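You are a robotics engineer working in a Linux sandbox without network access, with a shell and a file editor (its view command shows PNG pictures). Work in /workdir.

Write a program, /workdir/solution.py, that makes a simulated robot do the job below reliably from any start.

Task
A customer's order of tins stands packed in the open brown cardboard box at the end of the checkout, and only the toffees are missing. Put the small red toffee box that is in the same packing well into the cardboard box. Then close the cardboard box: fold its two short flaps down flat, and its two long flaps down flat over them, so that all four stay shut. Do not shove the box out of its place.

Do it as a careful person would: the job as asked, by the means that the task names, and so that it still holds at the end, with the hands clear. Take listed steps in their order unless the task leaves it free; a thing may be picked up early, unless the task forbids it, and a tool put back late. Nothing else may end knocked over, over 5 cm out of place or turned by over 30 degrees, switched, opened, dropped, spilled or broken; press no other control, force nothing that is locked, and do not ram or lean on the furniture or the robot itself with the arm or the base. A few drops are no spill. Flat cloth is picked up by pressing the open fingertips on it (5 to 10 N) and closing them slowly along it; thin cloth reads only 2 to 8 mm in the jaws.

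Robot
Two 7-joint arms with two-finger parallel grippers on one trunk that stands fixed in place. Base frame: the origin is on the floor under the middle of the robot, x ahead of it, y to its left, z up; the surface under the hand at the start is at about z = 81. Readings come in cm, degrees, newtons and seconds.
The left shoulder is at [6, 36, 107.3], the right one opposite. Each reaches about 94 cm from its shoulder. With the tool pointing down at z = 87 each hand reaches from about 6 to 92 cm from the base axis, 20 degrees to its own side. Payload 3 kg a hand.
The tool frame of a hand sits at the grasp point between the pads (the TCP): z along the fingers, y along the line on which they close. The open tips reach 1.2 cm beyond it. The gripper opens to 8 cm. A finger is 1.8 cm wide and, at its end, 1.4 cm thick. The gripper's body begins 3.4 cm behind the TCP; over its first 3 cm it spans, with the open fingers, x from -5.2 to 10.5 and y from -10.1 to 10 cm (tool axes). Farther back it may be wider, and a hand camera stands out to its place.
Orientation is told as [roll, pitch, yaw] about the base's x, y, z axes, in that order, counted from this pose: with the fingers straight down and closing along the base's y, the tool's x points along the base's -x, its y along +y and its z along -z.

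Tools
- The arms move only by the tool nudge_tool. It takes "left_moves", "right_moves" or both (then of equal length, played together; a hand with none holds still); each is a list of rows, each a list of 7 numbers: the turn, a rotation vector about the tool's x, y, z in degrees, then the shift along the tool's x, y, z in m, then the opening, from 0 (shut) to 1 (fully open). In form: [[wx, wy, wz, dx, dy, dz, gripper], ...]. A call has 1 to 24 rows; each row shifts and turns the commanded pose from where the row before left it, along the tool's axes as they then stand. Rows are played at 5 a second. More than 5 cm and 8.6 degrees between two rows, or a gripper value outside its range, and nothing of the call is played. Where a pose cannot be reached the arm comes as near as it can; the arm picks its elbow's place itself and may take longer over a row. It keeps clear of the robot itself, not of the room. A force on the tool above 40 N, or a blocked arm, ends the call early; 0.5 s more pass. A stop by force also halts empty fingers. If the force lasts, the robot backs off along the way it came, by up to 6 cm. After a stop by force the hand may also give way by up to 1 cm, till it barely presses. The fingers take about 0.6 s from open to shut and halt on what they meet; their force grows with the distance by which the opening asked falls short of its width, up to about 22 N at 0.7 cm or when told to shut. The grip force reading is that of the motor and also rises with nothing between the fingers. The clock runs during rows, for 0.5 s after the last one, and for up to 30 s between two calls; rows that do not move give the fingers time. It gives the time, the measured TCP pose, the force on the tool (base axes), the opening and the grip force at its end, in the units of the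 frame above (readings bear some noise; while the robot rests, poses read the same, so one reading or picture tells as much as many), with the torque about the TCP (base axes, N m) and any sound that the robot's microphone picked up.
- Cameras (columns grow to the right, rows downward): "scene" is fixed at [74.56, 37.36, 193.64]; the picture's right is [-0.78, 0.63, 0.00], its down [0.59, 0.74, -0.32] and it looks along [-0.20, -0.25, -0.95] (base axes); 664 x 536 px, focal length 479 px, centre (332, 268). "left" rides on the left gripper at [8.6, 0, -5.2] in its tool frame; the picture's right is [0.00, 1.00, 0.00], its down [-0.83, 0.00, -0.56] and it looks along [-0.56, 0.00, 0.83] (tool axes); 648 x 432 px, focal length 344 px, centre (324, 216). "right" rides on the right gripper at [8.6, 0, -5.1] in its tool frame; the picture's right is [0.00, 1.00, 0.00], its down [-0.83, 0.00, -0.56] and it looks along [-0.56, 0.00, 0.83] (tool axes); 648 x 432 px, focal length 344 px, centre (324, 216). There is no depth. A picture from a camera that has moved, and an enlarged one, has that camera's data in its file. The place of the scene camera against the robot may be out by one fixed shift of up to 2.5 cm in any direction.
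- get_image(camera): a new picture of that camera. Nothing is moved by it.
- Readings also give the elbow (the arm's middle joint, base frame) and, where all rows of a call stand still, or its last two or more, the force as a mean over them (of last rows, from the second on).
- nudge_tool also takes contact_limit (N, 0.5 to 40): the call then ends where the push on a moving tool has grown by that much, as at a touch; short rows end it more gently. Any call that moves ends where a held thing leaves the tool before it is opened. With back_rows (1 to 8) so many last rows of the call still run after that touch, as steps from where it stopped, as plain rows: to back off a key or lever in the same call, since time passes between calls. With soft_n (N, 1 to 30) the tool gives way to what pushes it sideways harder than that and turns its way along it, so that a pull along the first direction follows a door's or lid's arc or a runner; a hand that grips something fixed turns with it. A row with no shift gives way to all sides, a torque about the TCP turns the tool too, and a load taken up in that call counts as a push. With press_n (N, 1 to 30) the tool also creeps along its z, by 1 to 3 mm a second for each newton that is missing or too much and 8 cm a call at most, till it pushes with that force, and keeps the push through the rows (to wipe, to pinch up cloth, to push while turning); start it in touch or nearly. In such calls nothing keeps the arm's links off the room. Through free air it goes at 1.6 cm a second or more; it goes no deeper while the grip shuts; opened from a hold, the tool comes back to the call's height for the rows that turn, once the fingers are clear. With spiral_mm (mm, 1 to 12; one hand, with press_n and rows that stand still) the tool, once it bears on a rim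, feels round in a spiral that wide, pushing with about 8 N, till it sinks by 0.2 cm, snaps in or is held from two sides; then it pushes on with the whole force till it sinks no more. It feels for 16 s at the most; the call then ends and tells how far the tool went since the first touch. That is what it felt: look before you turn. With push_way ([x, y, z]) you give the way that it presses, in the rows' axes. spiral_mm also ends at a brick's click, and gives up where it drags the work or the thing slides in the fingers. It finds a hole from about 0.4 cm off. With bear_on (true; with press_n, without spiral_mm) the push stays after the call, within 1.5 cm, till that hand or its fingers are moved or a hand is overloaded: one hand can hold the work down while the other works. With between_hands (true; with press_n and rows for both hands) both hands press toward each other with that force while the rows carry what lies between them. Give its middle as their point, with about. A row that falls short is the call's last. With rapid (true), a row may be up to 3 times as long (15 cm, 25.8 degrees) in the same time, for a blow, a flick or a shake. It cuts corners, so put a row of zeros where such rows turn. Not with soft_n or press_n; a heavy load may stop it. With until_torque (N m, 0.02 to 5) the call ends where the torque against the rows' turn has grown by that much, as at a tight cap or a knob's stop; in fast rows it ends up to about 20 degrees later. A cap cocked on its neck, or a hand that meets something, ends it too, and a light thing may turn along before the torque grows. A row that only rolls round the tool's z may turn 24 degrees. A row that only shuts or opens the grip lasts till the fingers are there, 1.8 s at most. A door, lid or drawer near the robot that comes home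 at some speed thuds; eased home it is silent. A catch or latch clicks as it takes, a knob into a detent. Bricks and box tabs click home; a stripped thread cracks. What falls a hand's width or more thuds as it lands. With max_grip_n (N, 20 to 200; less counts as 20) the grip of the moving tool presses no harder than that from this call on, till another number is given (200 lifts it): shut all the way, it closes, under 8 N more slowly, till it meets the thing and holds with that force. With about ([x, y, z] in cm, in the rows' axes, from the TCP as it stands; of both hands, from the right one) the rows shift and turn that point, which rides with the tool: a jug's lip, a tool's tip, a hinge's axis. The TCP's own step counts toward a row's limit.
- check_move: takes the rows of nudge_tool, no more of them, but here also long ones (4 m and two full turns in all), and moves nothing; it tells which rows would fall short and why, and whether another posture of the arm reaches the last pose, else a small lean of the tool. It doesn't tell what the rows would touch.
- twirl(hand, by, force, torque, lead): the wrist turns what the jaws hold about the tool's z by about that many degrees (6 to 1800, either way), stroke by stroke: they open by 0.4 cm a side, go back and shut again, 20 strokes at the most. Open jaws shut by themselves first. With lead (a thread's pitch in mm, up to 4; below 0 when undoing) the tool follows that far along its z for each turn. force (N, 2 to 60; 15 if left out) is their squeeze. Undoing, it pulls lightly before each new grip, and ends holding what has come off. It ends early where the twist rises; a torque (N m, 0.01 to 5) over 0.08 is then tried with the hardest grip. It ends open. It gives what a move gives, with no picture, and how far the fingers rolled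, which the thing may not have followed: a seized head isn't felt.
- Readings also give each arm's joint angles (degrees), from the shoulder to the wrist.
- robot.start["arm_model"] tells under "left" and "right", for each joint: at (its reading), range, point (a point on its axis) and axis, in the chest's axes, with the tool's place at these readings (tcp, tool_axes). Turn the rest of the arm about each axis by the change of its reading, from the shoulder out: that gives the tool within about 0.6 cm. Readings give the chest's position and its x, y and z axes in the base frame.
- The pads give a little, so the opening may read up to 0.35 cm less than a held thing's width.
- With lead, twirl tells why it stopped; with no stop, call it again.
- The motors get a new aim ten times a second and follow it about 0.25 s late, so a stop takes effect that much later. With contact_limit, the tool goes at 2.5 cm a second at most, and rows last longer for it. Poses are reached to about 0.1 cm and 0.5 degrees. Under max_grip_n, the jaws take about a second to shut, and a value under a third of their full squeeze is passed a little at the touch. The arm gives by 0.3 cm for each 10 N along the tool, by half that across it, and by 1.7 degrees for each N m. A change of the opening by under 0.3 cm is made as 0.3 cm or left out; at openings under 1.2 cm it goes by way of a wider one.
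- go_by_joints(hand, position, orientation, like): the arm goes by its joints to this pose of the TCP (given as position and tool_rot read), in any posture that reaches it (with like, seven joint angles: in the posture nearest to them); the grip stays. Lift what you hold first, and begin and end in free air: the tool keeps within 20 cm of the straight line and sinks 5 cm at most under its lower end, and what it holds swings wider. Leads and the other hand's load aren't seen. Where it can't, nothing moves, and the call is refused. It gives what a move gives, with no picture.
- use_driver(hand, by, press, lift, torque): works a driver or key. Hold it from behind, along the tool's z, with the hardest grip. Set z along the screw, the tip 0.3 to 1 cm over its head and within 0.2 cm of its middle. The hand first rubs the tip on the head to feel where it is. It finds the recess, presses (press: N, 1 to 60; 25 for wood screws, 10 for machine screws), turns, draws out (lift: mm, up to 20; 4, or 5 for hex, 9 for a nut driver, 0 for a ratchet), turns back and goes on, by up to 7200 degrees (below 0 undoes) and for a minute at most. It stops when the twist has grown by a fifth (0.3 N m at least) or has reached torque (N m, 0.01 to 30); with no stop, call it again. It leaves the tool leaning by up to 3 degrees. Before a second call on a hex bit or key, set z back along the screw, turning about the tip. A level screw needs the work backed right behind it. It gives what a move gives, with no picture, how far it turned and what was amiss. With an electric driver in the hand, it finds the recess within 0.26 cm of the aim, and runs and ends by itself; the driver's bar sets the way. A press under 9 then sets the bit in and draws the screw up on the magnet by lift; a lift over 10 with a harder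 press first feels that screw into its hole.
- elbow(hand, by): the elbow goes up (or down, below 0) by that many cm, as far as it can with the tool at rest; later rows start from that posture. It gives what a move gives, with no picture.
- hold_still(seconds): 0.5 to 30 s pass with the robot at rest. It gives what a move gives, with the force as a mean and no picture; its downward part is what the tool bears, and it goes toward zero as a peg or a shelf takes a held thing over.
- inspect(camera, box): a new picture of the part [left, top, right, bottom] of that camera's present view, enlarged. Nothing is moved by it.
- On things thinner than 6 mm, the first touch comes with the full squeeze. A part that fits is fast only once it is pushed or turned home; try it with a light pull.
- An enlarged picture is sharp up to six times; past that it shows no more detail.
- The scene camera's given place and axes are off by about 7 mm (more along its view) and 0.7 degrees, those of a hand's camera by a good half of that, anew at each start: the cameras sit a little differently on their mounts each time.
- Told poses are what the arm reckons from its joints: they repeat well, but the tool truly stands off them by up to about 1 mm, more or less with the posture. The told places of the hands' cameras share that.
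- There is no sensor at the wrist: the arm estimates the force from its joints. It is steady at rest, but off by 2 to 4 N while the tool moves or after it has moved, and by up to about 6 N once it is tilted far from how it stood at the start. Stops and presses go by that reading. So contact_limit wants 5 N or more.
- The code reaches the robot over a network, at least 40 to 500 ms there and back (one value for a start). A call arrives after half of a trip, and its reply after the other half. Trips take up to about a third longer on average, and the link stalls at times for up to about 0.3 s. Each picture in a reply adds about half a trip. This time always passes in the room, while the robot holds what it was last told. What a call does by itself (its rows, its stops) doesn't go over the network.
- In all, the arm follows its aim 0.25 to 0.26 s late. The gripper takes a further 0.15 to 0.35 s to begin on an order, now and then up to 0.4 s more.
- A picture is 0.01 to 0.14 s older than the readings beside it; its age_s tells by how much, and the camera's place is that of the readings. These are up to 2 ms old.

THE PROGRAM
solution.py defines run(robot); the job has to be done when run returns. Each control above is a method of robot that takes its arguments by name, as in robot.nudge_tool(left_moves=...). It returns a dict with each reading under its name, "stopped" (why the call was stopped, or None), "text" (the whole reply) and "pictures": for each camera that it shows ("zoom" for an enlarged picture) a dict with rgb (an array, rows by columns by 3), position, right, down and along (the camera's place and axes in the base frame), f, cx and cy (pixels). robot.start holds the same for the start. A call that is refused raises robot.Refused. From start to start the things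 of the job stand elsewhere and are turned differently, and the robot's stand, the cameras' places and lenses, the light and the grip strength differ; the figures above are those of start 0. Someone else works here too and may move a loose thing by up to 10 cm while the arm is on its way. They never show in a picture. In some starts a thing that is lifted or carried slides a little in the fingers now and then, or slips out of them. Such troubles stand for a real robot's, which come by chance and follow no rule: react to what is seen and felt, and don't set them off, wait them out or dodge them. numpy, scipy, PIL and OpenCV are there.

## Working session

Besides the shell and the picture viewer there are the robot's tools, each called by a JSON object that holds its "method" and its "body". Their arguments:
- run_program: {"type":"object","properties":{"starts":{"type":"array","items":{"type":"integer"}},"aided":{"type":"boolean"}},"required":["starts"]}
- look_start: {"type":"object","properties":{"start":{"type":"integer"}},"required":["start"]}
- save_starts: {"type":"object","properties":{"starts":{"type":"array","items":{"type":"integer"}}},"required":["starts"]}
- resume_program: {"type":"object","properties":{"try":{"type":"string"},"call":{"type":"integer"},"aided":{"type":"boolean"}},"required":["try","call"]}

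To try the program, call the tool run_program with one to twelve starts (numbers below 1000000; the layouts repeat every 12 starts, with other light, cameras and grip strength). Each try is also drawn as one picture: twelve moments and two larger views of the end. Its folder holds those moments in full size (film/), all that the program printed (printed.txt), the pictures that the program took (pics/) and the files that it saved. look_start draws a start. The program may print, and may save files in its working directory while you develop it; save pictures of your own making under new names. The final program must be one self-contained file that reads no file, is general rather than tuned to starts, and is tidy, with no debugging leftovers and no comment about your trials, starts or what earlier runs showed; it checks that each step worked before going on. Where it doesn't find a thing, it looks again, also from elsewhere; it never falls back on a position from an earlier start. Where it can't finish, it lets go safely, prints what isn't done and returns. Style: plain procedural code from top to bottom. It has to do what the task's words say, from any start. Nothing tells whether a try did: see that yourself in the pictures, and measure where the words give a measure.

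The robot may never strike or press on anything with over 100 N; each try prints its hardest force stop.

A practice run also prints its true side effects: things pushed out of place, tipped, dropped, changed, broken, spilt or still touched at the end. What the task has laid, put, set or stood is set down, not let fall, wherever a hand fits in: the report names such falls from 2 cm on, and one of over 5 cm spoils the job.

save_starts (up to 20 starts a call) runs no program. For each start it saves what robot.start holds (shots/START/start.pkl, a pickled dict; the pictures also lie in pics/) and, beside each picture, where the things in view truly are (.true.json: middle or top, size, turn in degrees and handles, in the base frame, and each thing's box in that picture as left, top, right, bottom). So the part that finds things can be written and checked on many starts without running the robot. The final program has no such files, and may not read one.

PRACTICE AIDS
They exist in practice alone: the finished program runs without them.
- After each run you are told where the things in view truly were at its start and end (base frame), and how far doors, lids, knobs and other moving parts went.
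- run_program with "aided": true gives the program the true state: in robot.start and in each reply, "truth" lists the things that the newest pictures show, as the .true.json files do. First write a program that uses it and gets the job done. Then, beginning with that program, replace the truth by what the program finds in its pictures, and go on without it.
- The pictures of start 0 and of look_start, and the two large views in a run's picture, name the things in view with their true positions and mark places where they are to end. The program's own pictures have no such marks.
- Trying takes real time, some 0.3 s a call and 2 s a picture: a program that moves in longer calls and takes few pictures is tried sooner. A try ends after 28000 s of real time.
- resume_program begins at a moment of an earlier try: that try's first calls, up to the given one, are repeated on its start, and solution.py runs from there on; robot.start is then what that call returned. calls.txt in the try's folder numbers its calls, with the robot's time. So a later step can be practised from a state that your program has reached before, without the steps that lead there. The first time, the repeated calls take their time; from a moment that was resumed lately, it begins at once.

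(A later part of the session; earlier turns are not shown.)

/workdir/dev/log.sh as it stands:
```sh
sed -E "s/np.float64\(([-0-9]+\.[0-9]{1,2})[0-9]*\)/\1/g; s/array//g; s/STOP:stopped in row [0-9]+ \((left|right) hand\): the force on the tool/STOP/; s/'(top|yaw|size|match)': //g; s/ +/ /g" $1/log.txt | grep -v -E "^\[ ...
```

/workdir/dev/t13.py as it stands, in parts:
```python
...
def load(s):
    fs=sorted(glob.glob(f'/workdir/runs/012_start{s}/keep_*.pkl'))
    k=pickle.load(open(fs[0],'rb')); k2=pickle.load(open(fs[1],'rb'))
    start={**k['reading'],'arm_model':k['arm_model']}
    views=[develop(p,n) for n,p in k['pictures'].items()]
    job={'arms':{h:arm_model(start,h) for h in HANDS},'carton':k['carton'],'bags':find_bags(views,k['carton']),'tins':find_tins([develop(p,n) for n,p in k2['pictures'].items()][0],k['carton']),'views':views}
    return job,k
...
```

```bash
cd /workdir && cat dev/parts/c_see.py dev/parts/c_see2.py dev/parts/c_see3.py
```

```text
# ---------------------------------------------------------------- seeing

def photograph(job, name):
    """A new picture with its camera's data and two maps: how much warmer and how much redder than grey each pixel is."""
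    picture = job['robot'].get_image(camera=name)['pictures'][name]
    job.setdefault('_pics', {})[name] = picture  # DEV
    return develop(picture, name)


def develop(picture, name):
    light = np.log(cv2.GaussianBlur(picture['rgb'].astype(np.float32), (0, 0), 0.8) + 4)
    tints = light[..., :2] - light[..., 1:]
    grey = (np.abs(tints).max(-1) < 0.2) & (light[..., 1] > np.log(40)) & (light[..., 1] < np.log(235))
    tints = tints - (np.median(tints[grey], axis=0) if grey.mean() > 0.1 else 0)
    view = {key: np.array(picture[key], float) for key in ('position', 'right', 'down', 'along', 'f')}
    return {**view, 'name': name, 'centre': np.array([picture['cx'], picture['cy']]) - 0.5,
            'tone': np.sqrt(cv2.GaussianBlur(picture['rgb'].astype(np.float32), (0, 0), 0.6)),
            'warm': tints.sum(-1), 'red': tints[..., 0] - np.abs(tints[..., 1]), 'blue': -tints[..., 1]}


def project(view, points):
    way = points - view['position']
    depth = np.maximum(way @ view['along'], 1.0)[..., None]
    return view['centre'] + view['f'] * np.stack([way @ view['right'], way @ view['down']], -1) / depth


def sight(view, pixels, height):
    """Where the lines of sight through the pixels meet the level at this height."""
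    slopes = (np.asarray(pixels, float) - view['centre']) / view['f']
    rays = view['along'] + slopes[..., :1] * view['right'] + slopes[..., 1:] * view['down']
    return view['position'] + rays * (height - view['position'][2]) / np.minimum(rays[..., 2:], -1e-3)


def pixels_of(mask):
    return np.argwhere(mask)[:, ::-1]


def patches(mask, least):
    """The connected parts of a mask that have at least so many pixels, the largest first."""
    labels, _ = ndimage.label(mask)
    sizes = np.bincount(labels.ravel())[1:]
    return [labels == i + 1 for i in np.argsort(-sizes) if sizes[i] >= least]


def shadow(view, faces):
    """The pixels that the faces cover."""
    mask = np.zeros(view['warm'].shape, np.uint8)
    for corners in np.round(project(view, faces) * 8).astype(np.int32):
        cv2.fillConvexPoly(mask, corners, 1, shift=3)
    return mask > 0


def sample(image, pixels):
    return cv2.remap(np.float32(image), np.float32(pixels), None, cv2.INTER_LINEAR, borderMode=cv2.BORDER_REPLICATE)


def find_edges(view, mask, covered, pixels, normals, reach):
    """For points on the rim of the covered pixels: how far along its normal each has a sharp edge with the mask inside it.

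    Gives which points lie on the rim, which of these found an edge, and the distances.
    """
    steps = np.arange(-reach - 7, reach + 7.1, 0.5)
    sides = sample(covered, pixels[:, None] + np.array([-2.5, 2.5])[:, None] * normals[:, None])
    outward = np.sign(sides[:, 0] - sides[:, 1])
    on_rim = (np.abs(sides[:, 0] - sides[:, 1]) > 0.9) & ((pixels > 6) & (pixels < np.array(mask.shape[::-1]) - 7)).all(1)
    lines = pixels[:, None] + (outward[:, None] * steps)[..., None] * normals[:, None]
    inside = ndimage.uniform_filter1d(sample(mask, lines), 9)
    leaving = np.clip(inside[:, 4:-24] - inside[:, 22:-6], 0, 1)
    colours = sample(view['tone'], lines)
    sharpness = np.linalg.norm(colours[:, 16:-12] - colours[:, 12:-16], axis=-1)
    strength = leaving * sharpness / (1 + (steps[14:-14] / reach) ** 2)
    return on_rim, on_rim & (strength.max(1) > 0.1), outward * steps[14:-14][strength.argmax(1)]


def fit_outline(views, masks, faces_of, guess, spread, reaches):
    """Adjust the numbers that place a thing's faces until its outline lies on the edges around each view's mask.

    The spread tells how far each number may be from its guess. Each camera may be a little out of place, too.
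    Gives the numbers, the cameras' shifts, and the share of the outline that fits.
    """
    count = len(guess)
    spread = np.r_[spread, np.repeat([1.8 if view['name'] == 'scene' else 0.4 for view in views], 3)]
    first = np.r_[guess, np.zeros(3 * len(views))]
    share = np.linspace(0.08, 0.92, 10)[:, None, None, None]

    def outlines(numbers):
        faces = faces_of(numbers[:count])
        points = faces * share + np.roll(faces, 1, 1) * (1 - share)
        return np.array([project(view, points - shift) for view, shift in zip(views, numbers[count:].reshape(-1, 3))])

    numbers = first
    for reach in reaches:
        pixels = outlines(numbers)
        normals = np.broadcast_to(unit((pixels[:, -1:] - pixels[:, :1])[..., ::-1] * [1, -1] + 1e-9), pixels.shape)
        on_rim, found, misses = np.concatenate([
            find_edges(view, mask, shadow(view, faces_of(numbers[:count]) - shift), p.reshape(-1, 2), n.reshape(-1, 2), reach)
            for view, mask, shift, p, n in zip(views, masks, numbers[count:].reshape(-1, 3), pixels, normals)], axis=1)
        found = found > 0
        slopes = np.stack([dot(outlines(numbers + nudge) - pixels, normals).ravel()[found] * 100 for nudge in np.diag(spread / 100)], 1)
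        misses, change = misses[found], np.zeros(len(numbers))
        for tolerance in np.geomspace(reach, max(1, reach / 5), 5):
            weights = 0.04 / (1 + ((misses - slopes @ change) / tolerance) ** 2)
            change = np.linalg.solve(slopes.T * weights @ slopes + np.eye(len(numbers)),
                                     slopes.T * weights @ misses - (numbers - first) / spread)
        numbers = numbers + change * spread
    return numbers[:count], numbers[count:].reshape(-1, 3), (np.abs(misses - slopes @ change) < 2.5).sum() / max(on_rim.sum(), 20)


def carton_faces(carton):
    faces = []
    for k, (_, _, height, half) in enumerate(SIDES):
        pivot, out, along = hinge(carton, k)
        for way, outside in ((-height * UP, CARD * out), (FLAP * flap_axes(out, carton[3 + k])[0], 0)):
            faces.append(pivot + outside + np.array([-half * along, half * along, half * along + way, way - half * along]))
    return np.array(faces + [np.vstack([faces[2 * NEAR][2:], faces[2 * FAR][2:]])])


def card_mask(view):
    """The largest patch of the colour of card, with what it encloses."""
    found = patches(ndimage.binary_opening((view['warm'] > 0.28) & (view['red'] < 0.15)), 2000)
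    return ndimage.binary_fill_holes(found[0]) if found else np.zeros(view['warm'].shape, bool)


def guess_carton(view, mask):
    """A rough place for the open carton, from its outline as seen from above."""
    points = sight(view, pixels_of(mask), COUNTER + SIDES[NEAR][2] + FLAP)[:, :2]
    middle, (length, width), yaw = cv2.minAreaRect(points.astype(np.float32))
    return np.array([*middle, (yaw + 90 * (width > length) + 90) % 180 - 90, 0, 0, 0, 0])


def fit_carton(views, masks, guess):
    """Fit the carton, then try each flap at every angle: one that is far from its guess would go unnoticed."""
    for again in (False, True):
        carton, shifts, share = fit_outline(views, masks, carton_faces, guess, [5, 5, 10, 10, 10, 10, 10], (30, 20, 10, 6, 4, 4))
        guess = carton
        for k in range(4):
            angles = np.r_[guess[3 + k], np.arange(SHUT, 61, 10)]
            wrong = [sum((shadow(view, carton_faces(with_flap(guess, k, angle)) - shift) != mask).sum()
                         for view, mask, shift in zip(views, masks, shifts)) for angle in angles]
            if min(wrong) < wrong[0] - 400:
                guess = with_flap(guess, k, angles[np.argmin(wrong)])
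        if again or (guess == carton).all():
            return carton, shifts, share


def hidden_by(view, carton, point):
    """The pixels in which the carton would hide something at this point."""
    faces = carton_faces(carton)
    normals = np.cross(faces[:, 1] - faces[:, 0], faces[:, 2] - faces[:, 0])
    between = (dot(normals, view['position'] - faces[:, 0]) * dot(normals, point - faces[:, 0]))[:, 0] < 0
    ahead = ((faces - view['position']) @ view['along']).min(1) > 2
    return shadow(view, faces[between & ahead])


def in_carton(carton, point):
    local = (point[:2] - carton[:2]) @ turn(UP, carton[2])[:2, :2]
    return bool((np.abs(local) < [SIDES[FAR][1], SIDES[LEFT][1]]).all())


def window(view, carton, point):
    """A small picture of the 30 cm around the point: where it is red, and where anything can be seen at all.

    The red is closed over lettering and glare, and has to be a fair share of the strongest, which mirror images are not.
    """
    scale = 96 * max((point - view['position']) @ view['along'], 10) / (30 * view['f'])
    corner = 47.5 - scale * project(view, point)
    layers = np.dstack([view['red'], ~hidden_by(view, carton, point)])
    redness, known = cv2.split(cv2.warpAffine(layers, np.column_stack([np.eye(2) * scale, corner]), (96, 96)))
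    strong = ndimage.binary_opening(redness > np.clip(0.35 * redness.max(), 0.16, 0.32))
    red, strength = np.zeros((96, 96), np.float32), 0
    for patch in patches(ndimage.binary_dilation(strong, iterations=2), 60):
        level = np.percentile(redness[patch & strong], 80)
        if level > 0.22:
            cv2.fillConvexPoly(red, cv2.convexHull(np.int32(pixels_of(patch & strong))), 1)
            strength = min(1, level / 0.4)
            break
    return {**view, 'f': view['f'] * scale, 'centre': view['centre'] * scale + corner,
            'red': red, 'known': np.maximum(known, red), 'strength': strength}


def match(windows, place, size, base):
    """How well a box of this size, standing at [x, y, yaw], explains the red in the windows, from 0 to 1.

    Its sides count less than its top, as they bear pale labels.
    """
    corners = np.r_[place[:2], base] + (CORNERS * size) @ turn(UP, place[2]).T
    both, either = 0.0, 1.0
    for view in windows:
        whole, top = np.zeros((2, 96, 96), np.uint8)
        pixels = np.int32(project(view, corners) * 16)
        cv2.fillConvexPoly(whole, cv2.convexHull(pixels), 255, cv2.LINE_AA, 4)
        cv2.fillConvexPoly(top, cv2.convexHull(pixels[CORNERS[:, 2] > 0]), 255, cv2.LINE_AA, 4)
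        both += (whole * view['red']).sum() / 255
        either += view['red'].sum() + ((0.3 * whole + 0.7 * top) * (view['known'] - view['red'])).sum() / 255
    return both / either * max(view['strength'] for view in windows)


def fit_toffees(views, carton, point, size, yaws):
    """The best fit of the toffee box in this stance, searched from the point with each of the yaws."""
    windows = [window(view, carton, point) for view in views]
    base = FLOOR if in_carton(carton, point) else COUNTER
    fits = []
    for yaw in yaws:
        first = np.r_[point[:2], yaw]
        fits.append(optimize.minimize(lambda place: -match(windows, place, size, base), first, method='Nelder-Mead',
                                      options={'initial_simplex': first + np.vstack([np.diag([2, 2, 25]), [-1, -1, -15]]),
                                               'xatol': 0.2, 'fatol': 0.002, 'maxfev': 120}))
    best = min(fits, key=lambda fit: fit.fun)
    return {'top': np.r_[best.x[:2], base + size[2]], 'yaw': best.x[2], 'size': size, 'match': -best.fun}


def find_toffees(views, carton, stances):
    """The best fit of the toffee box, in one of the stances, to a red patch within reach; None if there is none."""
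    fits = []
    for size in stances:
        seeds = []
        for view in views:
            for patch in patches(ndimage.binary_closing(ndimage.binary_opening(view['red'] > 0.22), iterations=3), 60)[:6]:
                seed = sight(view, pixels_of(patch).mean(0), COUNTER + 0.7 * size[2])
                if seed[0] > 25 and np.hypot(seed[0], abs(seed[1]) - 15) < 95 and all(np.linalg.norm(seed - other) > 4 for other in seeds):
                    seeds.append(seed)
        fits += [fit_toffees(views, carton, seed, size, (0, 60, 120)) for seed in seeds]
    return max((fit for fit in fits if fit['match'] > 0.55), key=lambda fit: fit['match'], default=None)


def is_flat(toffees):
    return toffees['size'][2] == FLAT[2]


def find_bags(views, carton):
    """A block for the rack of blue carrier bags, which begins where a plumb line shows blue from foot to head."""
    x, y = grid(range(20, 110, 2), range(-90, 90, 2))
    feet, found = np.column_stack([x, y, 0 * x + COUNTER]), np.zeros(len(x), bool)
    for view in views:
        blue = np.pad(ndimage.binary_fill_holes(view['blue'] > 0.45)[1:-1, 1:-1], 1)
        found |= sample(blue, project(view, feet[:, None] + np.linspace(0, 35, 8)[:, None] * UP)).mean(1) > 0.9
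    if found.sum() < 10:
        return []
    front = np.median(feet[found], axis=0)
    return [(front + [0, np.sign(front[1] - carton[1]) * (BAGS[1] - 4), BAGS[2]], np.eye(3), BAGS)]


def find_tins(view, carton):
    """Middles and half sizes, in the carton's axes, of whatever is not card in a view into it from above."""
    axes, middle = turn(UP, carton[2]), np.r_[carton[:2], 0]
    inside = CORNERS[[0, 2, 6, 4]] * [2 * SIDES[FAR][1] - 2, 2 * SIDES[LEFT][1] - 2, 0] + (FLOOR + TIN) * UP
    lids = shadow(view, [middle + inside @ axes.T]) & (view['warm'] < 0.15)
    tins = []
    for patch in patches(ndimage.binary_opening(lids, iterations=3), 300):
        points = (sight(view, pixels_of(patch), FLOOR + TIN) - middle) @ axes
        low, high = points.min(0) - TIN * UP, points.max(0)
        tins.append(((low + high) / 2, (high - low) / 2))
    return tins
```

```bash
cd /workdir && for s in 50 54; do echo "=== $s"; bash dev/log.sh runs/029_start$s; cat runs/029_start$s/printed.txt; done
```

```text
=== 50
[5] survey | C[65.7 14.3 -5.2 7. 5. 6. 4. ] T[60.1, -19.3, 87.0] y-44.0 t0 [66. 13.9 -4.8 6.3 6.3 5.8 4.3] 0.86
[11] toffees {([ 60.6, -19.1, 93. ]), 135.01, ([ 8. , 3.2, 12. ]), 0.74}
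[11] pack hand=left aside=6.3 room=2.4 score=2.4 18 hand=left score=2.7 room=3.3 cant=0.0
[16] posture l [ 60.3 -22.8 133. ] F[-1.5 -1. -0.4] w8.0 [ 60.4 35.2 -25.3 45.6 17.1 64.5 -182.9] [ 34.3 35.6 26.1 45. -19.8 65.3 -171.5]
[29] near l [ 60.5 -21. 103. ] F[-0.5 -0.5 0. ] w8.0 {([ 60.6, -19.7, 93. ]), -43.61, ([ 8. , 3.2, 12. ]), 0.75}
[39] grip l [ 60.6 -19.7 91. ] F[-1.2 -0.5 -1.2] w3.16 | C[65.7 14.3 -5.2 5. 5. 6. 4. ]
[41] up l [ 60.6 -19.7 94. ] F[-0.1 -0.5 -2.7] w3.16 T[60.1, -19.2, 90.1] y-44.0 t0
[46] stop l [ 60.3 -22.5 132.9] F[-1.3 -0.7 -1.1] w0.06 T[72.6, -30.7, 85.0] y61.0 t90 STOP:stopped in row 21 (left hand): the held thing left the tool; heard=thud
[47] lifted l [ 60.3 -22.8 133. ] F[-1.4 -0.3 -0.6] w0.06
[55] toffees {([ 74.3, -31.6, 89. ]), 156.25, ([12. , 3.2, 8. ]), 0.68}
[55] pack hand=right aside=53.0 room=-0.0 score=-0.5 0 hand=right score=3.2 room=8.9 cant=0.0
[55] slide [ 56.5 -16. 81. ] hand=right score=2.8 room=7.1 tilt=0.0 yaw=30.0
[84] touch r [ 74.2 -31.7 90.2] F[ 0. -0.1 0.6] w0.0 STOP change
[90] slid r [ 56.6 -16. 90.2] F[-3.2 1.3 8.1] w0.0 T[55.5, -15.3, 85.0] y98.0 t90
[101] toffees {([ 56. , -15.2, 89. ]), 152.41, ([12. , 3.2, 8. ]), 0.77}
[101] pack hand=left aside=36.0 room=2.9 score=2.5 18 hand=left score=2.7 room=4.4 cant=0.0
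[101] swing 0 36.0 hand=right score=2.5 room=3.1 lean=0.0 offset=0.0 roll=-90.0 swivel=0.0
[118] arc r [ 36.6 16.5 114.8] F[ 1.1 -1.5 0.6] w7.96 | C[65.7 14.3 -5.2 34.6 5. 6. 4. ] [-0. 0. 0.]
[123] toffees {([ 56.5, -15.6, 89. ]), -27.89, ([12. , 3.2, 8. ]), 0.72}
[123] pack hand=left aside=34.4 room=2.9 score=2.5 18 hand=left score=2.7 room=4.6 cant=0.0
[144] near l [ 56.2 -17.5 100.2] F[-1.3 -0.7 -0.1] w8.0 {([ 55.6, -15.3, 89. ]), -28.12, ([12. , 3.2, 8. ]), 0.64}
[154] grip l [ 55.7 -15.3 87. ] F[-1.4 -1.1 0. ] w3.16
[156] up l [ 55.7 -15.2 90. ] F[-1.5 -1.1 -2. ] w3.16 T[55.6, -15.1, 88.0] y-24.0 t89
[162] lifted l [ 56.3 -19.3 132.9] F[-0.5 -0.5 -2.4] w3.16 T[56.3, -19.5, 130.9] y-49.0 t83
[172] DROPPED l [ 56.1 -19.2 123.2] F[-1.2 0.1 0.3] w8.0 T[57.8, -19.1, 85.0] y85.0 t90
[179] toffees {([ 58.9, -19.3, 89. ]), 143.94, ([12. , 3.2, 8. ]), 0.71}
[179] pack hand=left aside=34.2 room=2.9 score=2.5 18 hand=left score=2.7 room=4.2 cant=0.0
[199] near l [ 58.7 -21. 100.2] F[-0.6 -0.4 -0.2] w8.0 None
[204] lifted l [ 58.6 -22.8 132.9] F[-0.9 -1. -1. ] w8.0
[211] toffees {([ 59.2, -20.4, 89. ]), -43.69, ([12. , 3.2, 8. ]), 0.75}
[211] pack hand=left aside=34.3 room=2.9 score=2.5 18 hand=left score=2.6 room=3.7 cant=0.0
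[231] near l [ 58.9 -22.2 100. ] F[-0.6 -0.1 -0.1] w8.0 {([ 58. , -19.3, 89. ]), -35.28, ([12. , 3.2, 8. ]), 0.73}
[242] grip l [ 58. -19.3 87.1] F[-1.5 -0.9 0.2] w3.16
[243] up l [ 58. -19.2 90. ] F[-0.7 -1.4 -2.1] w3.16 T[57.8, -19.1, 88.0] y-171.0 t90
[250] lifted l [ 58.8 -24. 133. ] F[-1.2 -0.9 -1.9] w3.16 T[59.1, -24.3, 131.0] y-49.0 t72
[250] set down score=3.1 room=2.9
[250] refused l [ 58.8 -24. 133. ] F[-1.2 -0.9 -1.9] w3.16
[250] refused l [ 58.8 -24. 133. ] F[-1.2 -0.9 -1.9] w3.16
[250] set down score=3.4 room=5.1
[274] stop l [ 56.6 -16.2 88.9] F[-0.2 -1.6 -0.6] w3.12 T[56.5, -16.4, 85.0] y-66.0 t90 STOP changed 
[274] set l [ 56.6 -16.2 88.9] F[-0.2 -1.6 -0.6] w3.12 STOP changed [ 0.1 -0.2 1.9]
Not done: packing the toffee box and closing the carton; it found no way there; nothing moved.
=== 54
[5] survey | C[64. 1.6 -1.4 7. 5. 6. 4. ] T[55.5, -32.9, 87.0] y102.0 t0 [63.3 1.5 -0.9 6.9 5.7 6.6 4.3] 0.89
[12] toffees {([ 55.8, -32.7, 93. ]), 91.35, ([ 8. , 3.2, 12. ]), 0.76}
[12] pack hand=right aside=36.0 room=3.3 score=2.6 0 hand=right score=3.2 room=6.2 cant=0.0
[12] swing 0 36.0 hand=right score=2.5 room=3.1 lean=0.0 offset=0.0 roll=-90.0 swivel=0.0
[28] arc r [ 33.8 1.9 114.7] F[0. 2.6 1.7] w7.99 | C[64. 1.6 -1.4 38.5 5. 6. 4. ] [ 0. 0. -0.1]
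[34] survey | C[64. 1.6 -1.4 38.6 5. 6. 4. ] [63.4 1.4 -0.9 37.6 6.1 6.5 4.3] 0.88
[34] toffees {([ 56. , -32.7, 93. ]), 88.59, ([ 8. , 3.2, 12. ]), 0.75}
[34] pack hand=right aside=37.6 room=3.3 score=2.6 0 hand=right score=3.2 room=6.2 cant=0.0
[50] near r [ 56. -34.4 103. ] F[-0.3 0.5 3.5] w7.99 {([ 55. , -33.1, 93. ]), 102.41, ([ 8. , 3.2, 12. ]), 0.85}
[61] grip r [ 55. -33.1 91.1] F[0. 1.4 1.3] w3.2 T[55.1, -33.0, 87.1] y102.0 t3
[63] up r [ 55. -33.1 94. ] F[ 0.5 1.8 -0.9] w3.19 T[55.1, -33.0, 90.0] y102.0 t2
[64] stop r [ 55.3 -34.1 98.7] F[ 1.1 2.8 -2.1] w2.02 T[54.6, -33.4, 87.0] y102.0 t1 STOP:stopped in row 4 (right hand): the held thing left the tool;
[68] lifted r [ 55.9 -36.3 133.1] F[0.1 0.4 0.2] w0.0
[74] toffees {([ 54.9, -33.4, 93. ]), -86.68, ([ 8. , 3.2, 12. ]), 0.71}
[74] pack hand=right aside=37.7 room=3.3 score=2.6 0 hand=right score=3.1 room=5.6 cant=0.0
[90] near r [ 54.9 -35. 103. ] F[-0.9 2.3 0.9] w7.99 {([ 54.2, -33.6, 93. ]), 103.11, ([ 8. , 3.2, 12. ]), 0.85}
[100] grip r [ 54.2 -33.7 91. ] F[1. 1.1 1. ] w3.19 T[54.3, -33.5, 87.1] y103.0 t2
[102] up r [ 54.1 -33.8 94. ] F[ 2.3 1.7 -0.9] w3.19 T[54.2, -33.5, 90.0] y103.0 t2
[107] lifted r [ 54.8 -37. 133.1] F[-0.6 1.3 -0.8] w3.19 T[54.9, -36.9, 129.1] y93.0 t2
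[120] DROPPED r [ 54.9 -36.7 115. ] F[0.4 1.5 1. ] w7.97 T[66.5, -45.4, 82.6] y43.0 t90
[127] toffees {([ 66.5, -45.6, 84.2]), 135.59, ([12. , 8. , 3.2]), 0.78}
[127] pack room=-inf None 
[127] slide [ 55.9 -29.1 81. ] hand=right score=-0.2 room=0.7 tilt=-15.0 yaw=270.0
[127] travel r [ 31.9 -37.6 148.7] F[-1.8 1.1 1.7] w7.97 2 1.6
[131] posture r [ 51.3 -51.5 147.1] F[-0.6 1.9 0.5] w7.97 STOP:stopped (right hand): the force on the tool passed its limit [ 23.2 20.6 -43.2 59.4 -0.4 100.9 73.1] [ 14.1
[131] travel r [ 51.3 -51.5 147.1] F[-0.6 1.9 0.5] w7.97 STOP:stopped (right hand): the force on the tool passed its limit 2 2.0
[159] touch r [ 66.6 -45.7 85.6] F[0. 1.8 1.1] w4.03 STOP change
[164] stop r [ 55.9 -29.1 85.6] F[1.5 1.2 3.1] w4.03 T[56.0, -29.0, 82.6] y43.0 t90 STOP passed
[164] slid r [ 55.9 -29.1 85.6] F[1.5 1.2 3.1] w4.03 STOP passed
[177] toffees {([ 54.7, -29. , 89. ]), 129.36, ([12. , 3.2, 8. ]), 0.67}
[177] pack hand=right aside=53.0 room=2.4 score=1.9 0 hand=right score=3.1 room=4.5 cant=0.0
[177] swing 0 53.0 hand=right score=2.5 room=3.4 lean=0.0 offset=0.0 roll=-90.0 swivel=0.0
[192] arc r [ 31.2 1.9 112.4] F[ 1.4 0. -0.3] w7.99 | C[64. 1.6 -1.4 55. 5. 6. 4. ] [-0. 0. 0.]
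[198] toffees {([ 55.3, -28.9, 84.2]), -46.54, ([12. , 8. , 3.2]), 0.66}
[198] pack room=-inf None 
[198] slide [ 56. -29.1 81. ] hand=right score=2.8 room=3.6 tilt=0.0 yaw=30.0
[228] touch r [ 55.4 -28.9 85.4] F[-1.4 2.6 4.6] w4.0 STOP change
[231] slid r [ 56. -29.3 85.4] F[-3.5 -1.5 8.6] w3.98 T[56.8, -28.8, 82.6] y53.0 t90
[242] toffees {([ 55.6, -28.6, 89. ]), -62.90, ([12. , 3.2, 8. ]), 0.62}
[242] pack hand=right aside=53.6 room=2.3 score=1.8 0 hand=right score=3.0 room=4.2 cant=0.0
[261] near r [ 55.6 -30.3 100.2] F[-0.6 -0.5 2.3] w7.99 {([ 57. , -27.4, 89. ]), -11.38, ([12. , 3.2, 8. ]), 0.62}
[266] lifted r [ 55.6 -32.4 132.9] F[-0.7 2.9 0.1] w7.99
[274] toffees {([ 56.1, -28.7, 84.2]), -38.77, ([12. , 8. , 3.2]), 0.65}
[274] pack room=-inf None 
[274] slide [ 55.9 -29.1 81. ] hand=right score=2.8 room=3.6 tilt=0.0 yaw=30.0
[304] touch r [ 56. -28.8 85.4] F[-1. 2.4 2.3] w4.0 STOP change
[307] slid r [ 55.9 -29.1 85.4] F[-0.2 -0.8 5.9] w4.0
Not done: packing the toffee box and closing the carton; the toffee box could not be brought into the carton.
```

```bash
cd /workdir && for s in 55 56; do echo "=== $s"; bash dev/log.sh runs/029_start$s; cat runs/029_start$s/printed.txt; done
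```

```text
=== 55
[5] survey | C[64.3 -4.4 -4.1 7. 5. 6. 4. ] T[43.3, -30.4, 87.0] y120.0 t0 [64.6 -4.3 -4.1 6.9 6.2 6.5 4.7] 0.92
[13] toffees {([ 43.7, -30.5, 93. ]), -64.67, ([ 8. , 3.2, 12. ]), 0.87}
[13] pack hand=right aside=36.0 room=3.1 score=2.6 0 hand=right score=3.0 room=6.5 cant=0.0
[13] swing 0 36.0 hand=right score=2.5 room=3.1 lean=0.0 offset=0.0 roll=-90.0 swivel=0.0
[29] arc r [ 35.1 -2.1 114.8] F[0.8 1.6 0.7] w8.01 | C[64.3 -4.4 -4.1 34.5 5. 6. 4. ] [ 0. -0. 0.]
[34] toffees {([ 43.6, -30.6, 93. ]), 116.49, ([ 8. , 3.2, 12. ]), 0.86}
[34] pack hand=left aside=33.6 room=2.3 score=2.0 0 hand=left score=2.7 room=2.9 cant=0.0
[52] near l [ 43.4 -32.1 103.2] F[-0.2 -2. 0.4] w8.01 {([ 43.2, -31. , 93. ]), -58.78, ([ 8. , 3.2, 12. ]), 0.79}
[62] grip l [ 43.3 -31. 91. ] F[-1.4 -1.8 1.4] w3.15
[64] up l [ 43.2 -31. 94. ] F[-1.5 -1.9 -2.8] w3.15 T[43.1, -30.5, 90.0] y121.0 t0
[69] lifted l [ 43.3 -34.2 132.9] F[-1.3 0. -1.2] w3.15 T[44.3, -35.8, 129.4] y116.0 t36
[78] DROPPED l [ 43.3 -34.2 127.1] F[-2. -0.5 -0.1] w8.01 T[36.9, -43.7, 82.6] y109.0 t90
[85] toffees {([ 35.1, -44.9, 84.2]), 23.39, ([12. , 8. , 3.2]), 0.76}
[85] pack room=-inf None 
[85] slide [ 55.4 -34.3 81. ] hand=right score=1.0 room=1.4 tilt=15.0 yaw=60.0
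[106] toffees {([ 35. , -44.9, 84.2]), 22.98, ([12. , 8. , 3.2]), 0.75}
[106] pack room=-inf None 
[106] slide [ 55.4 -34.3 81. ] hand=right score=1.0 room=1.4 tilt=15.0 yaw=60.0
[133] stop r [ 34.9 -45.1 87.6] F[1.2 1.4 1.9] w4.0 STOP changed
[133] touch r [ 34.9 -45.1 87.6] F[1.2 1.4 1.9] w4.0 STOP changed
[139] slid r [ 55.4 -34.3 85.1] F[1.7 1. 0.9] w4.0
[150] toffees {([ 35.2, -44.8, 84.2]), 23.44, ([12. , 8. , 3.2]), 0.75}
[150] pack room=-inf None 
[150] slide [ 55.4 -34.3 81. ] hand=right score=1.1 room=1.5 tilt=15.0 yaw=60.0
[178] stop r [ 35.2 -44.9 87.5] F[-0.1 0.7 3.4] w4.0 STOP changed
[178] touch r [ 35.2 -44.9 87.5] F[-0.1 0.7 3.4] w4.0 STOP changed
[184] slid r [ 55.5 -34.3 85. ] F[0.6 1.5 0.1] w4.0
[195] toffees {([ 35.4, -44.7, 84.2]), 23.70, ([12. , 8. , 3.2]), 0.75}
[195] pack room=-inf None 
[195] slide [ 55.4 -34.4 81. ] hand=right score=1.1 room=1.5 tilt=15.0 yaw=60.0
[222] stop r [ 35.3 -45. 87.6] F[0.2 2.9 1.7] w4.0 STOP changed
[222] touch r [ 35.3 -45. 87.6] F[0.2 2.9 1.7] w4.0 STOP changed
[228] slid r [ 55.6 -34.5 85. ] F[1.1 1.6 1.8] w4.0
[239] toffees {([ 35.2, -44.8, 84.2]), 23.17, ([12. , 8. , 3.2]), 0.76}
[239] pack room=-inf None 
[239] slide [ 55.5 -34.3 81. ] hand=right score=1.1 room=1.5 tilt=15.0 yaw=60.0
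[266] stop r [ 35.2 -45.2 87.6] F[1.2 0.9 1.6] w4.0 STOP passed 
[266] touch r [ 35.2 -45.2 87.6] F[1.2 0.9 1.6] w4.0 STOP passed 
[272] slid r [ 55.4 -34.3 85. ] F[1.2 1.5 1.3] w4.0
[284] toffees {([ 35.4, -44.7, 84.2]), 23.53, ([12. , 8. , 3.2]), 0.75}
[284] pack room=-inf None 
[284] slide [ 55.5 -34.4 81. ] hand=right score=1.0 room=1.4 tilt=15.0 yaw=60.0
[310] stop r [ 35.3 -45.1 87.5] F[1.6 1.4 3.7] w4.0 STOP changed
[310] touch r [ 35.3 -45.1 87.5] F[1.6 1.4 3.7] w4.0 STOP changed
[317] slid r [ 55.5 -34.4 85.2] F[1.5 1.1 1.6] w4.0
Not done: packing the toffee box and closing the carton; the toffee box could not be brought into the carton.
=== 56
[5] survey | C[ 63.7 -10.2 -6.7 7. 5. 6. 4. ] T[42.5, -30.1, 87.0] y41.0 t0 [ 64.5 -10.4 -6.5 7.4 7.1 7.1 4.7] 0.87
[13] toffees {([ 43.5, -30.3, 93. ]), 220.77, ([ 8. , 3.2, 12. ]), 0.89}
[13] pack hand=right aside=36.0 room=3.7 score=2.6 -18 hand=right score=3.1 room=4.4 cant=0.0
[13] swing 0 36.0 hand=right score=2.4 room=3.2 lean=0.0 offset=0.0 roll=-90.0 swivel=0.0
[28] arc r [ 35.1 -7. 114.8] F[-1.6 0.4 -0.4] w8.01 | C[ 63.7 -10.2 -6.7 33. 5. 6. 4. ] [-0.1 0. -0. ]
[34] toffees {([ 43.6, -30.3, 93. ]), 220.59, ([ 8. , 3.2, 12. ]), 0.90}
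[34] pack hand=right aside=33.7 room=3.7 score=2.7 -18 hand=right score=3.1 room=4.5 cant=0.0
[51] near r [ 43.3 -32. 102.9] F[-0.7 1.5 -1.1] w8.01 {([ 42.8, -30.3, 93. ]), 41.51, ([ 8. , 3.2, 12. ]), 0.92}
[62] grip r [ 42.8 -30.4 91. ] F[-1.7 0.8 1.9] w3.15 T[42.7, -30.4, 87.0] y41.0 t0
[64] up r [ 42.8 -30.3 94. ] F[ 0.3 1.5 -2.6] w3.15 T[42.7, -30.3, 90.0] y41.0 t0
[68] stop r [ 43.3 -33.6 133. ] F[-1.1 1.8 -0.2] w2.55 T[36.0, -32.5, 85.1] y68.0 t90 STOP:stopped in row 21 (right hand): the held thing left the tool heard=thud
[69] lifted r [ 43.1 -33.9 133. ] F[ 0. 1.1 -0.1] w0.0 T[37.1, -29.8, 82.6] y68.0 t90
[76] toffees {([ 37.2, -27.6, 84.2]), 68.39, ([12. , 8. , 3.2]), 0.80}
[76] pack room=-inf None 
[76] slide [ 54.2 -40.1 81. ] hand=right score=1.0 room=1.3 tilt=0.0 yaw=60.0
[104] stop r [ 36.9 -27.7 87. ] F[-1. 1.3 0.4] w3.96 STOP changed
[104] touch r [ 36.9 -27.7 87. ] F[-1. 1.3 0.4] w3.96 STOP changed
[109] stop r [ 54.2 -40.2 82.2] F[-0.6 0.4 -1.3] w3.96 STOP passed
[109] slid r [ 54.2 -40.2 82.2] F[-0.6 0.4 -1.3] w3.96 STOP passed
[119] travel r [ 54.2 -40.1 133. ] F[-2.4 1.8 -0.5] w7.95 1 0.1
[124] toffees {([ 37.2, -27.6, 84.2]), 66.92, ([12. , 8. , 3.2]), 0.80}
[124] pack room=-inf None 
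[124] slide [ 54.2 -40.1 81. ] hand=right score=0.9 room=1.2 tilt=0.0 yaw=60.0
[154] stop r [ 37.1 -27.8 87. ] F[-1. 0. -1.2] w3.96 STOP passed 
[154] touch r [ 37.1 -27.8 87. ] F[-1. 0. -1.2] w3.96 STOP passed 
[154] stop r [ 37.2 -27.8 87. ] F[-0.3 1.5 -0.8] w3.96 STOP passed 
[154] slid r [ 37.2 -27.8 87. ] F[-0.3 1.5 -0.8] w3.96 STOP passed 
[168] toffees {([ 37.2, -27.6, 84.2]), 68.15, ([12. , 8. , 3.2]), 0.80}
[168] pack room=-inf None 
[168] slide [ 54.2 -40.1 81. ] hand=right score=0.9 room=1.3 tilt=0.0 yaw=60.0
[197] stop r [ 37. -27.8 87. ] F[-0.1 1.5 -0.2] w3.96 STOP passed 
[197] touch r [ 37. -27.8 87. ] F[-0.1 1.5 -0.2] w3.96 STOP passed 
[198] stop r [ 37. -27.8 87. ] F[-0.5 1.5 -0.8] w3.96 STOP passed 
[198] slid r [ 37. -27.8 87. ] F[-0.5 1.5 -0.8] w3.96 STOP passed 
[211] toffees {([ 37.2, -27.6, 84.2]), 68.57, ([12. , 8. , 3.2]), 0.80}
[211] pack room=-inf None 
[211] slide [ 54.2 -40.1 81. ] hand=right score=0.9 room=1.2 tilt=0.0 yaw=60.0
[240] stop r [ 37. -27.8 87. ] F[-0.1 0. -1.7] w4.05 STOP changed
[240] touch r [ 37. -27.8 87. ] F[-0.1 0. -1.7] w4.05 STOP changed
[241] stop r [ 37.5 -27.9 87. ] F[-0.6 1. -0.4] w4.05 STOP passed 
[241] slid r [ 37.5 -27.9 87. ] F[-0.6 1. -0.4] w4.05 STOP passed 
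[255] toffees {([ 37.2, -27.6, 84.2]), 67.90, ([12. , 8. , 3.2]), 0.80}
[255] pack room=-inf None 
[255] slide [ 54.2 -40.1 81. ] hand=right score=0.8 room=1.1 tilt=0.0 yaw=60.0
[284] stop r [ 37. -27.7 87. ] F[-0.7 1.2 -0.8] w3.96 STOP passed 
[284] touch r [ 37. -27.7 87. ] F[-0.7 1.2 -0.8] w3.96 STOP passed 
[285] stop r [ 37.2 -27.7 87. ] F[-0.8 0.8 -0.7] w3.96 STOP passed 
[285] slid r [ 37.2 -27.7 87. ] F[-0.8 0.8 -0.7] w3.96 STOP passed 
[298] toffees {([ 37.3, -27.6, 84.2]), 67.05, ([12. , 8. , 3.2]), 0.80}
[298] pack room=-inf None 
[298] slide [ 54.3 -40.1 81. ] hand=right score=0.8 room=1.1 tilt=0.0 yaw=60.0
[328] stop r [ 36.9 -27.7 87.1] F[-0.9 2.3 0.1] w3.99 STOP changed
[328] touch r [ 36.9 -27.7 87.1] F[-0.9 2.3 0.1] w3.99 STOP changed
[335] slid r [ 54.4 -40.1 82.2] F[0.6 1.1 6.9] w3.96
[344] travel r [ 54.2 -40.2 132.7] F[-1. 0.7 -0.8] w7.98 1 0.2
Not done: packing the toffee box and closing the carton; the toffee box could not be brought into the carton.
```

```bash
cd /workdir && for s in 48 49; do echo "=== $s"; bash dev/log.sh runs/029_start$s; cat runs/029_start$s/printed.txt; done; grep -l "left the tool" runs/*/log.txt
```

```text
=== 48
[4] survey | C[66.1 27.3 2.1 7. 5. 6. 4. ] T[62.0, 2.0, 87.0] y153.0 t0 [66.5 26.8 2.3 6.4 6. 5.6 5.4] 0.91
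[9] toffees {([62.4, 2. , 93. ]), 156.98, ([ 8. , 3.2, 12. ]), 0.93}
[9] pack hand=left aside=6.4 room=2.7 score=2.2 18 hand=left score=2.4 room=3.4 cant=15.0
[28] near l [ 62.6 0.3 103.1] F[ 0.4 -0.6 0.9] w8.02 {([62.1, 2. , 93. ]), -23.37, ([ 8. , 3.2, 12. ]), 0.81}
[39] grip l [61.2 -0.4 91. ] F[ 1.5 -1.7 0.3] w3.15 T[61.2, 0.7, 87.2] y155.0 t15
[41] up l [61.1 -0.3 94. ] F[-0.1 -0.1 -2.9] w3.15 T[61.2, 0.7, 90.2] y155.0 t14
[46] lifted l [ 62.5 -1.7 133. ] F[-0.2 0. 0.3] w3.15 T[64.3, -1.8, 129.5] y157.0 t32
[61] DROPPED l [ 62.5 -0.7 109. ] F[ 0.5 -1.2 1.1] w8.02 T[65.9, -1.1, 87.0] y179.0 t0
[63] travel l [ 62.5 -0.7 109. ] F[ 0.4 -1.1 1. ] w8.02 2 1.8
[68] toffees {([66.3, -1. , 93. ]), 184.72, ([ 8. , 3.2, 12. ]), 0.89}
[68] pack hand=left aside=6.5 room=2.3 score=2.3 -18 hand=left score=2.8 room=3.7 cant=0.0
[86] near l [ 66.3 -2.7 102.9] F[-0.1 0.4 0.6] w8.02 {([65.9, -1.1, 93. ]), -0.23, ([ 8. , 3.2, 12. ]), 0.84}
[96] grip l [66. -1.1 91. ] F[-0.1 0.4 0.3] w3.15
[97] up l [65.9 -1.1 94. ] F[-0.2 1.4 -1.2] w3.15 T[65.8, -1.1, 90.0] y180.0 t0
[102] lifted l [ 66.4 -4.9 133. ] F[-0.8 0.7 -2. ] w3.15 T[66.7, -5.1, 129.1] y-175.0 t6
[102] set down score=2.4 room=2.3
[102] travel l [ 66.4 -4.9 133. ] F[-0.8 0.7 -2. ] w3.15 2 4.0
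[128] stop l [66.5 26.8 91.6] F[0.1 0.3 0.4] w3.15 T[66.6, 26.8, 87.6] y2.0 t0 STOP changed
[128] set l [66.5 26.8 91.6] F[0.1 0.3 0.4] w3.15 STOP changed [-0. 0. -0.]
[140] toffees {([66.9, 26.4, 93.6]), -177.92, ([ 8. , 3.2, 12. ]), 0.90}
The toffee box is packed and the carton is shut.
=== 49
[5] survey | C[67.4 9.1 -5.1 7. 5. 6. 4. ] T[59.4, -15.5, 87.0] y165.0 t0 [67.2 9.2 -5.2 6.4 6.1 6.6 3.9] 0.91
[11] toffees {([ 59.2, -15.2, 93. ]), 167.75, ([ 8. , 3.2, 12. ]), 0.89}
[11] pack hand=left aside=36.0 room=2.4 score=1.6 18 hand=left score=1.4 room=2.4 cant=-15.0
[11] swing 0 36.0 hand=right score=2.5 room=3.1 lean=0.0 offset=0.0 roll=-90.0 swivel=0.0
[30] arc r [ 37.7 11.9 114.9] F[-0.7 0.2 1.4] w7.99 | C[67.4 9.1 -5.1 36.5 5. 6. 4. ] [-0. 0. 0.1]
[35] toffees {([ 59.1, -15.3, 93. ]), -13.47, ([ 8. , 3.2, 12. ]), 0.90}
[35] pack hand=left aside=35.2 room=2.5 score=1.7 18 hand=left score=1.5 room=2.5 cant=-15.0
[56] near l [ 59. -17. 103.] F[-1.6 0.4 -0.2] w7.99 {([ 59.4, -15.7, 93. ]), 164.56, ([ 8. , 3.2, 12. ]), 0.79}
[67] grip l [ 58.9 -18.1 91. ] F[-2.2 0.9 0.1] w3.14 T[59.0, -17.1, 87.2] y164.0 t15
[69] up l [ 58.8 -18.2 94. ] F[-0.7 0.1 -2.7] w3.14 T[58.9, -17.1, 90.2] y164.0 t15
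[74] lifted l [ 58.9 -19. 132.9] F[-1.6 -0.8 -3.4] w3.14 T[59.9, -18.9, 129.1] y169.0 t17
[89] DROPPED l [ 58.9 -17.8 109.1] F[-1.6 -0.1 0.3] w7.99 T[66.4, -12.3, 82.6] y143.0 t90
[90] travel l [ 58.9 -17.8 109.1] F[-1.4 -0.2 0.4] w7.99 2 -1.5
[95] survey | C[ 67.4 9.1 -5.1 36.5 5. -23.5 4. ] [ 67.3 9.3 -5.2 35.4 4.9 -21. 3.5] 0.9
[98] toffees {([ 66.3, -11.7, 84.2]), 52.46, ([12. , 8. , 3.2]), 0.92}
[98] pack room=-inf None 
[98] slide [ 57.5 -20.6 81. ] hand=right score=2.2 room=3.1 tilt=-15.0 yaw=90.0
[126] touch r [ 66.3 -11.8 85.6] F[1.2 1.5 0.7] w4.01 STOP change
[130] slid r [ 57.5 -20.6 85.5] F[-1.6 1.3 4.7] w3.98 T[57.6, -21.0, 82.6] y129.0 t90
[142] toffees {([ 57.4, -20.6, 84.2]), 39.80, ([12. , 8. , 3.2]), 0.80}
[142] pack room=-inf None 
[142] slide [ 57.5 -20.6 81. ] hand=right score=2.8 room=6.5 tilt=0.0 yaw=30.0
[172] touch r [ 57.5 -20.7 85.4] F[-0.5 0.8 1.6] w4.01 STOP change
[175] slid r [ 57.5 -20.6 85.4] F[ 1.3 -2. 6.6] w3.98 T[57.4, -20.9, 82.6] y111.0 t90
[188] toffees {([ 57.3, -20.6, 84.2]), 23.44, ([12. , 8. , 3.2]), 0.83}
[188] pack room=-inf None 
[188] slide [ 57.6 -20.7 81. ] hand=right score=2.8 room=6.5 tilt=0.0 yaw=30.0
[217] touch r [ 57.3 -20.6 85.4] F[-1. 0.1 2.8] w4.01 STOP change
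[219] slid r [ 57.6 -20.7 85.3] F[ 0. -0.8 7.4] w3.98 T[57.6, -21.0, 82.6] y87.0 t90
[231] toffees {([ 57.3, -20.4, 84.2]), -2.67, ([12. , 8. , 3.2]), 0.78}
[231] pack hand=left aside=35.7 room=1.8 score=1.4 -18 hand=right score=3.2 room=6.5 cant=0.0
[254] near r [ 57. -22.4 97.3] F[-1.4 -0.1 2.9] w7.99 {([ 55.6, -20.5, 84.2]), -4.83, ([12. , 8. , 3.2]), 0.83}
[269] wedge r [ 57.2 -21.7 85.3] F[-2.1 4. 25. ] w7.97 T[57.6, -21.8, 82.5] y87.0 t90
[277] stop r [ 57.3 -20.8 85.7] F[-2.8 1.2 6.1] w7.99 T[57.6, -21.0, 82.6] y87.0 t90 STOP passed 
[277] wedge r [ 57.3 -20.8 85.7] F[-2.8 1.2 6.1] w7.99 STOP passed 
[288] wedge r [ 57.1 -21.9 83. ] F[-3.3 1.4 6.2] w7.99 T[57.7, -21.9, 82.6] y86.0 t90
[290] grip r [ 57.2 -21.8 82.7] F[-0.9 1.1 2.8] w7.85
[292] up r [ 57.2 -21.8 85.7] F[-0.5 1. -1. ] w7.85 T[57.8, -21.8, 85.6] y85.0 t90
[299] lifted r [ 57.1 -24. 133.1] F[-0.6 0.6 -1.1] w7.85 T[57.6, -24.1, 132.9] y87.0 t90
[299] meet score=2.6 room=12.9 score=2.6 room=13.6
[299] refused l [ 31.9 37.6 148.7] F[-2.4 0.1 0.3] w7.99
[323] taken l [ 53.3 7.9 137.2] F[-4. -0.3 1.4] w3.12 T[53.2, 5.1, 135.1] y-180.0 t55 [-0. -0. -0.1]
[325] drawn l [ 53.3 17.8 144.2] F[-2.3 -1. -1.6] w3.12 T[53.2, 14.4, 141.8] y180.0 t55
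[329] set down score=1.9 room=1.8
[329] refused l [ 53.3 17.8 144.2] F[-2.3 -0.5 -1.1] w3.12
[354] stop l [64.3 9.7 91.8] F[-0.8 0.5 1.4] w3.12 T[64.3, 9.7, 87.6] y55.0 t0 STOP changed
[354] set l [64.3 9.7 91.8] F[-0.8 0.5 1.4] w3.12 STOP changed [0. 0. 0.2]
[365] toffees {([64. , 10. , 93.6]), 50.69, ([ 8. , 3.2, 12. ]), 0.87}
The toffee box is packed and the carton is shut.
runs/011_start49/log.txt
runs/027_start45/log.txt
runs/029_start50/log.txt
runs/029_start52/log.txt
runs/029_start54/log.txt
runs/029_start56/log.txt
```

```bash
cd /workdir && ls runs/029_start54 runs/029_start54/film runs/029_start54/pics | head -120; grep -n -E "^\[(12[0-9]|13[0-9])\]" runs/029_start54/log.txt | cut -c1-400; grep -n -i "go_by" runs/029_start54/calls.txt | cut -c1-260 | sed -n 8,22p
```

```text
runs/029_start54:
calls.txt
film
film.png
keep_01_survey.pkl
keep_02_peer.pkl
keep_03_survey.pkl
keep_04_near.pkl
keep_05_survey.pkl
keep_06_near.pkl
keep_07_survey.pkl
keep_08_survey.pkl
keep_09_survey.pkl
keep_10_survey.pkl
keep_11_near.pkl
keep_12_survey.pkl
keep_13_survey.pkl
log.txt
pics
printed.txt
solution.py

runs/029_start54/film:
00_0s.png
01_18s.png
02_34s.png
03_63s.png
04_77s.png
05_102s.png
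06_131s.png
07_173s.png
08_198s.png
09_242s.png
10_297s.png
11_319s.png

runs/029_start54/pics:
000_left.json
000_left.png
000_right.json
000_right.png
000_scene.json
000_scene.png
003_scene.json
003_scene.png
004_left.json
004_left.png
005_right.json
005_right.png
007_left.json
007_left.png
018_scene.json
018_scene.png
019_left.json
019_left.png
020_right.json
020_right.png
024_right.json
024_right.png
036_scene.json
036_scene.png
037_left.json
037_left.png
038_right.json
038_right.png
044_right.json
044_right.png
059_scene.json
059_scene.png
060_left.json
060_left.png
061_right.json
061_right.png
080_scene.json
080_scene.png
081_left.json
081_left.png
082_right.json
082_right.png
089_scene.json
089_scene.png
090_left.json
090_left.png
091_right.json
091_right.png
104_scene.json
104_scene.png
105_left.json
105_left.png
106_right.json
106_right.png
110_right.json
110_right.png
114_scene.json
114_scene.png
115_left.json
115_left.png
116_right.json
116_right.png
130_scene.json
130_scene.png
131_left.json
131_left.png
132_right.json
132_right.png
23:[120] DROPPED r [ 54.9 -36.7 115. ] F[0.4 1.5 1. ] w7.97 T[66.5, -45.4, 82.6] y43.0 t90
24:[124] survey [63.4  1.5 -0.8 37.7  6.1  6.6  4.4] 0.88
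25:[127] toffees {'top': array([ 66.5, -45.6,  84.2]), 'yaw': np.float64(135.59813057801654), 'size': array([12. ,  8. ,  3.2]), 'match': np.float64(0.7870935102497334)}
26:[127] pack room=-inf None 
27:[127] slide [ 55.9 -29.1  81. ] hand=right score=-0.2 room=0.7 tilt=-15.0 yaw=270.0
28:[127]  travel r [ 31.9 -37.6 148.7] F[-1.8  1.1  1.7] w7.97 2 1.6
29:[131]  posture r [ 51.3 -51.5 147.1] F[-0.6  1.9  0.5] w7.97 STOP:stopped (right hand): the force on the tool passed its limit [ 23.2  20.6 -43.2  59.4  -0.4 100.9  73.1] [ 14.1  -8.2 -30.9  68.8   2.5 104.2  41. ]
30:[131]  travel r [ 51.3 -51.5 147.1] F[-0.6  1.9  0.5] w7.97 STOP:stopped (right hand): the force on the tool passed its limit 2 2.0
27:27 72.0 s go_by_joints
32:32 77.4 s go_by_joints
44:44 124.1 s go_by_joints
49:49 129.2 s go_by_joints
50:50 130.8 s go_by_joints
51:51 132.1 s go_by_joints
52:52 133.8 s go_by_joints
61:61 176.6 s go_by_joints
65:65 182.8 s go_by_joints
69:69 198.1 s go_by_joints
73:73 201.6 s go_by_joints
82:82 241.8 s go_by_joints
86:86 247.1 s go_by_joints
91:91 271.1 s go_by_joints
96:96 277.0 s go_by_joints
```

View /workdir/runs/029_start54/film/06_131s.png

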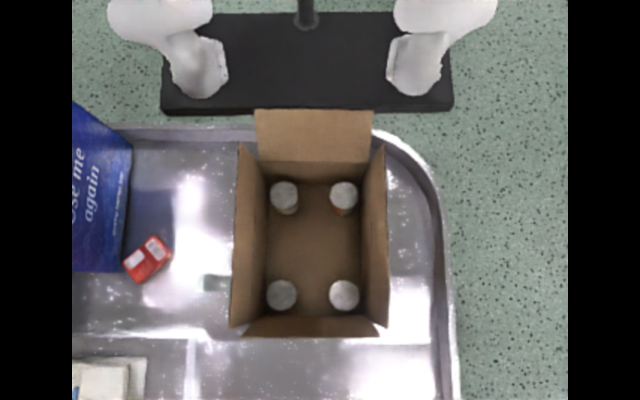

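```bash
cd /workdir && python -c "
from PIL import Image
ims=[Image.open(f'runs/029_start54/pics/{n}.png') for n in ('059_scene','061_right','060_left')]
W=sum(i.width for i in ims[:2]); o=Image.new('RGB',(W,864))
o.paste(ims[0],(0,0)); o.paste(ims[1],(664,0)); o.paste(ims[2],(664,432)); o.save('dev/a.png')
import pickle
k=pickle.load(open('runs/029_start54/keep_07_survey.pkl','rb'))
for n,t in k['truth'].items(): print(n, {a:b for a,b in t.items() if a not in ('name',)})
"
```

```text
toffee box {'centre': [66.5, -45.4, 82.6], 'size': [8.0, 3.2, 12.0], 'yaw': 43.0, 'tilt': 90, 'foot_top_z': [81.0, 84.2]}
cardboard box {'centre': [64.0, 1.6, 92.3], 'size': [37.8, 27.8, 22.7], 'yaw': -1.0, 'tilt': 0, 'foot_top_z': [81.0, 103.7]}
sixth cardboard box right flap {'centre': [83.3, 1.2, 110.6], 'handles': [[83.8, 1.1, 116.8]], 'moves': 'turns', 'axis': [0.02, 1.0, 0.0], 'pivot': [82.7, 1.2, 103.7], 'now': 5.0, 'shut_open': [-90.0, 60.0]}
sixth cardboard box left flap {'centre': [41.0, 2.2, 109.1], 'handles': [[37.1, 2.3, 114.0]], 'moves': 'turns', 'axis': [-0.02, -1.0, 0.0], 'pivot': [45.3, 2.1, 103.7], 'now': 38.6, 'shut_open': [-90.0, 60.0]}
sixth cardboard box front flap {'centre': [63.6, -12.8, 111.0], 'handles': [[63.6, -13.4, 117.1]], 'moves': 'turns', 'axis': [1.0, -0.02, 0.0], 'pivot': [63.7, -12.1, 104.2], 'now': 6.0, 'shut_open': [-90.0, 60.0]}
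sixth cardboard box back flap {'centre': [64.3, 15.8, 111.0], 'handles': [[64.3, 16.2, 117.2]], 'moves': 'turns', 'axis': [-1.0, 0.02, 0.0], 'pivot': [64.3, 15.3, 104.2], 'now': 4.0, 'shut_open': [-90.0, 60.0]}
soup tin {'centre': [50.8, -6.1, 87.1], 'size': [7.4, 7.4, 11.0], 'yaw': -1.0, 'tilt': 0, 'foot_top_z': [81.6, 92.6]}
bean tin {'centre': [51.2, 9.9, 87.1], 'size': [7.4, 7.4, 11.0], 'yaw': -1.0, 'tilt': 0, 'foot_top_z': [81.6, 92.6]}
folded carrier {'centre': [51.0, -60.9, 108.9], 'size': [38.0, 0.6, 53.9], 'yaw': -1.0, 'tilt': 0, 'foot_top_z': [82.0, 135.9]}
mint box {'centre': [73.3, -28.6, 85.0], 'size': [5.0, 2.2, 8.0], 'yaw': -1.0, 'tilt': 0, 'foot_top_z': [81.0, 89.0]}
lane eight printer lid {'centre': [98.8, -46.4, 98.5], 'handles': [[98.7, -52.2, 99.0]], 'moves': 'turns', 'axis': [-1.0, 0.02, 0.0], 'pivot': [99.0, -41.0, 97.5], 'now': -0.0, 'shut_open': [0.0, 105.0]}
```

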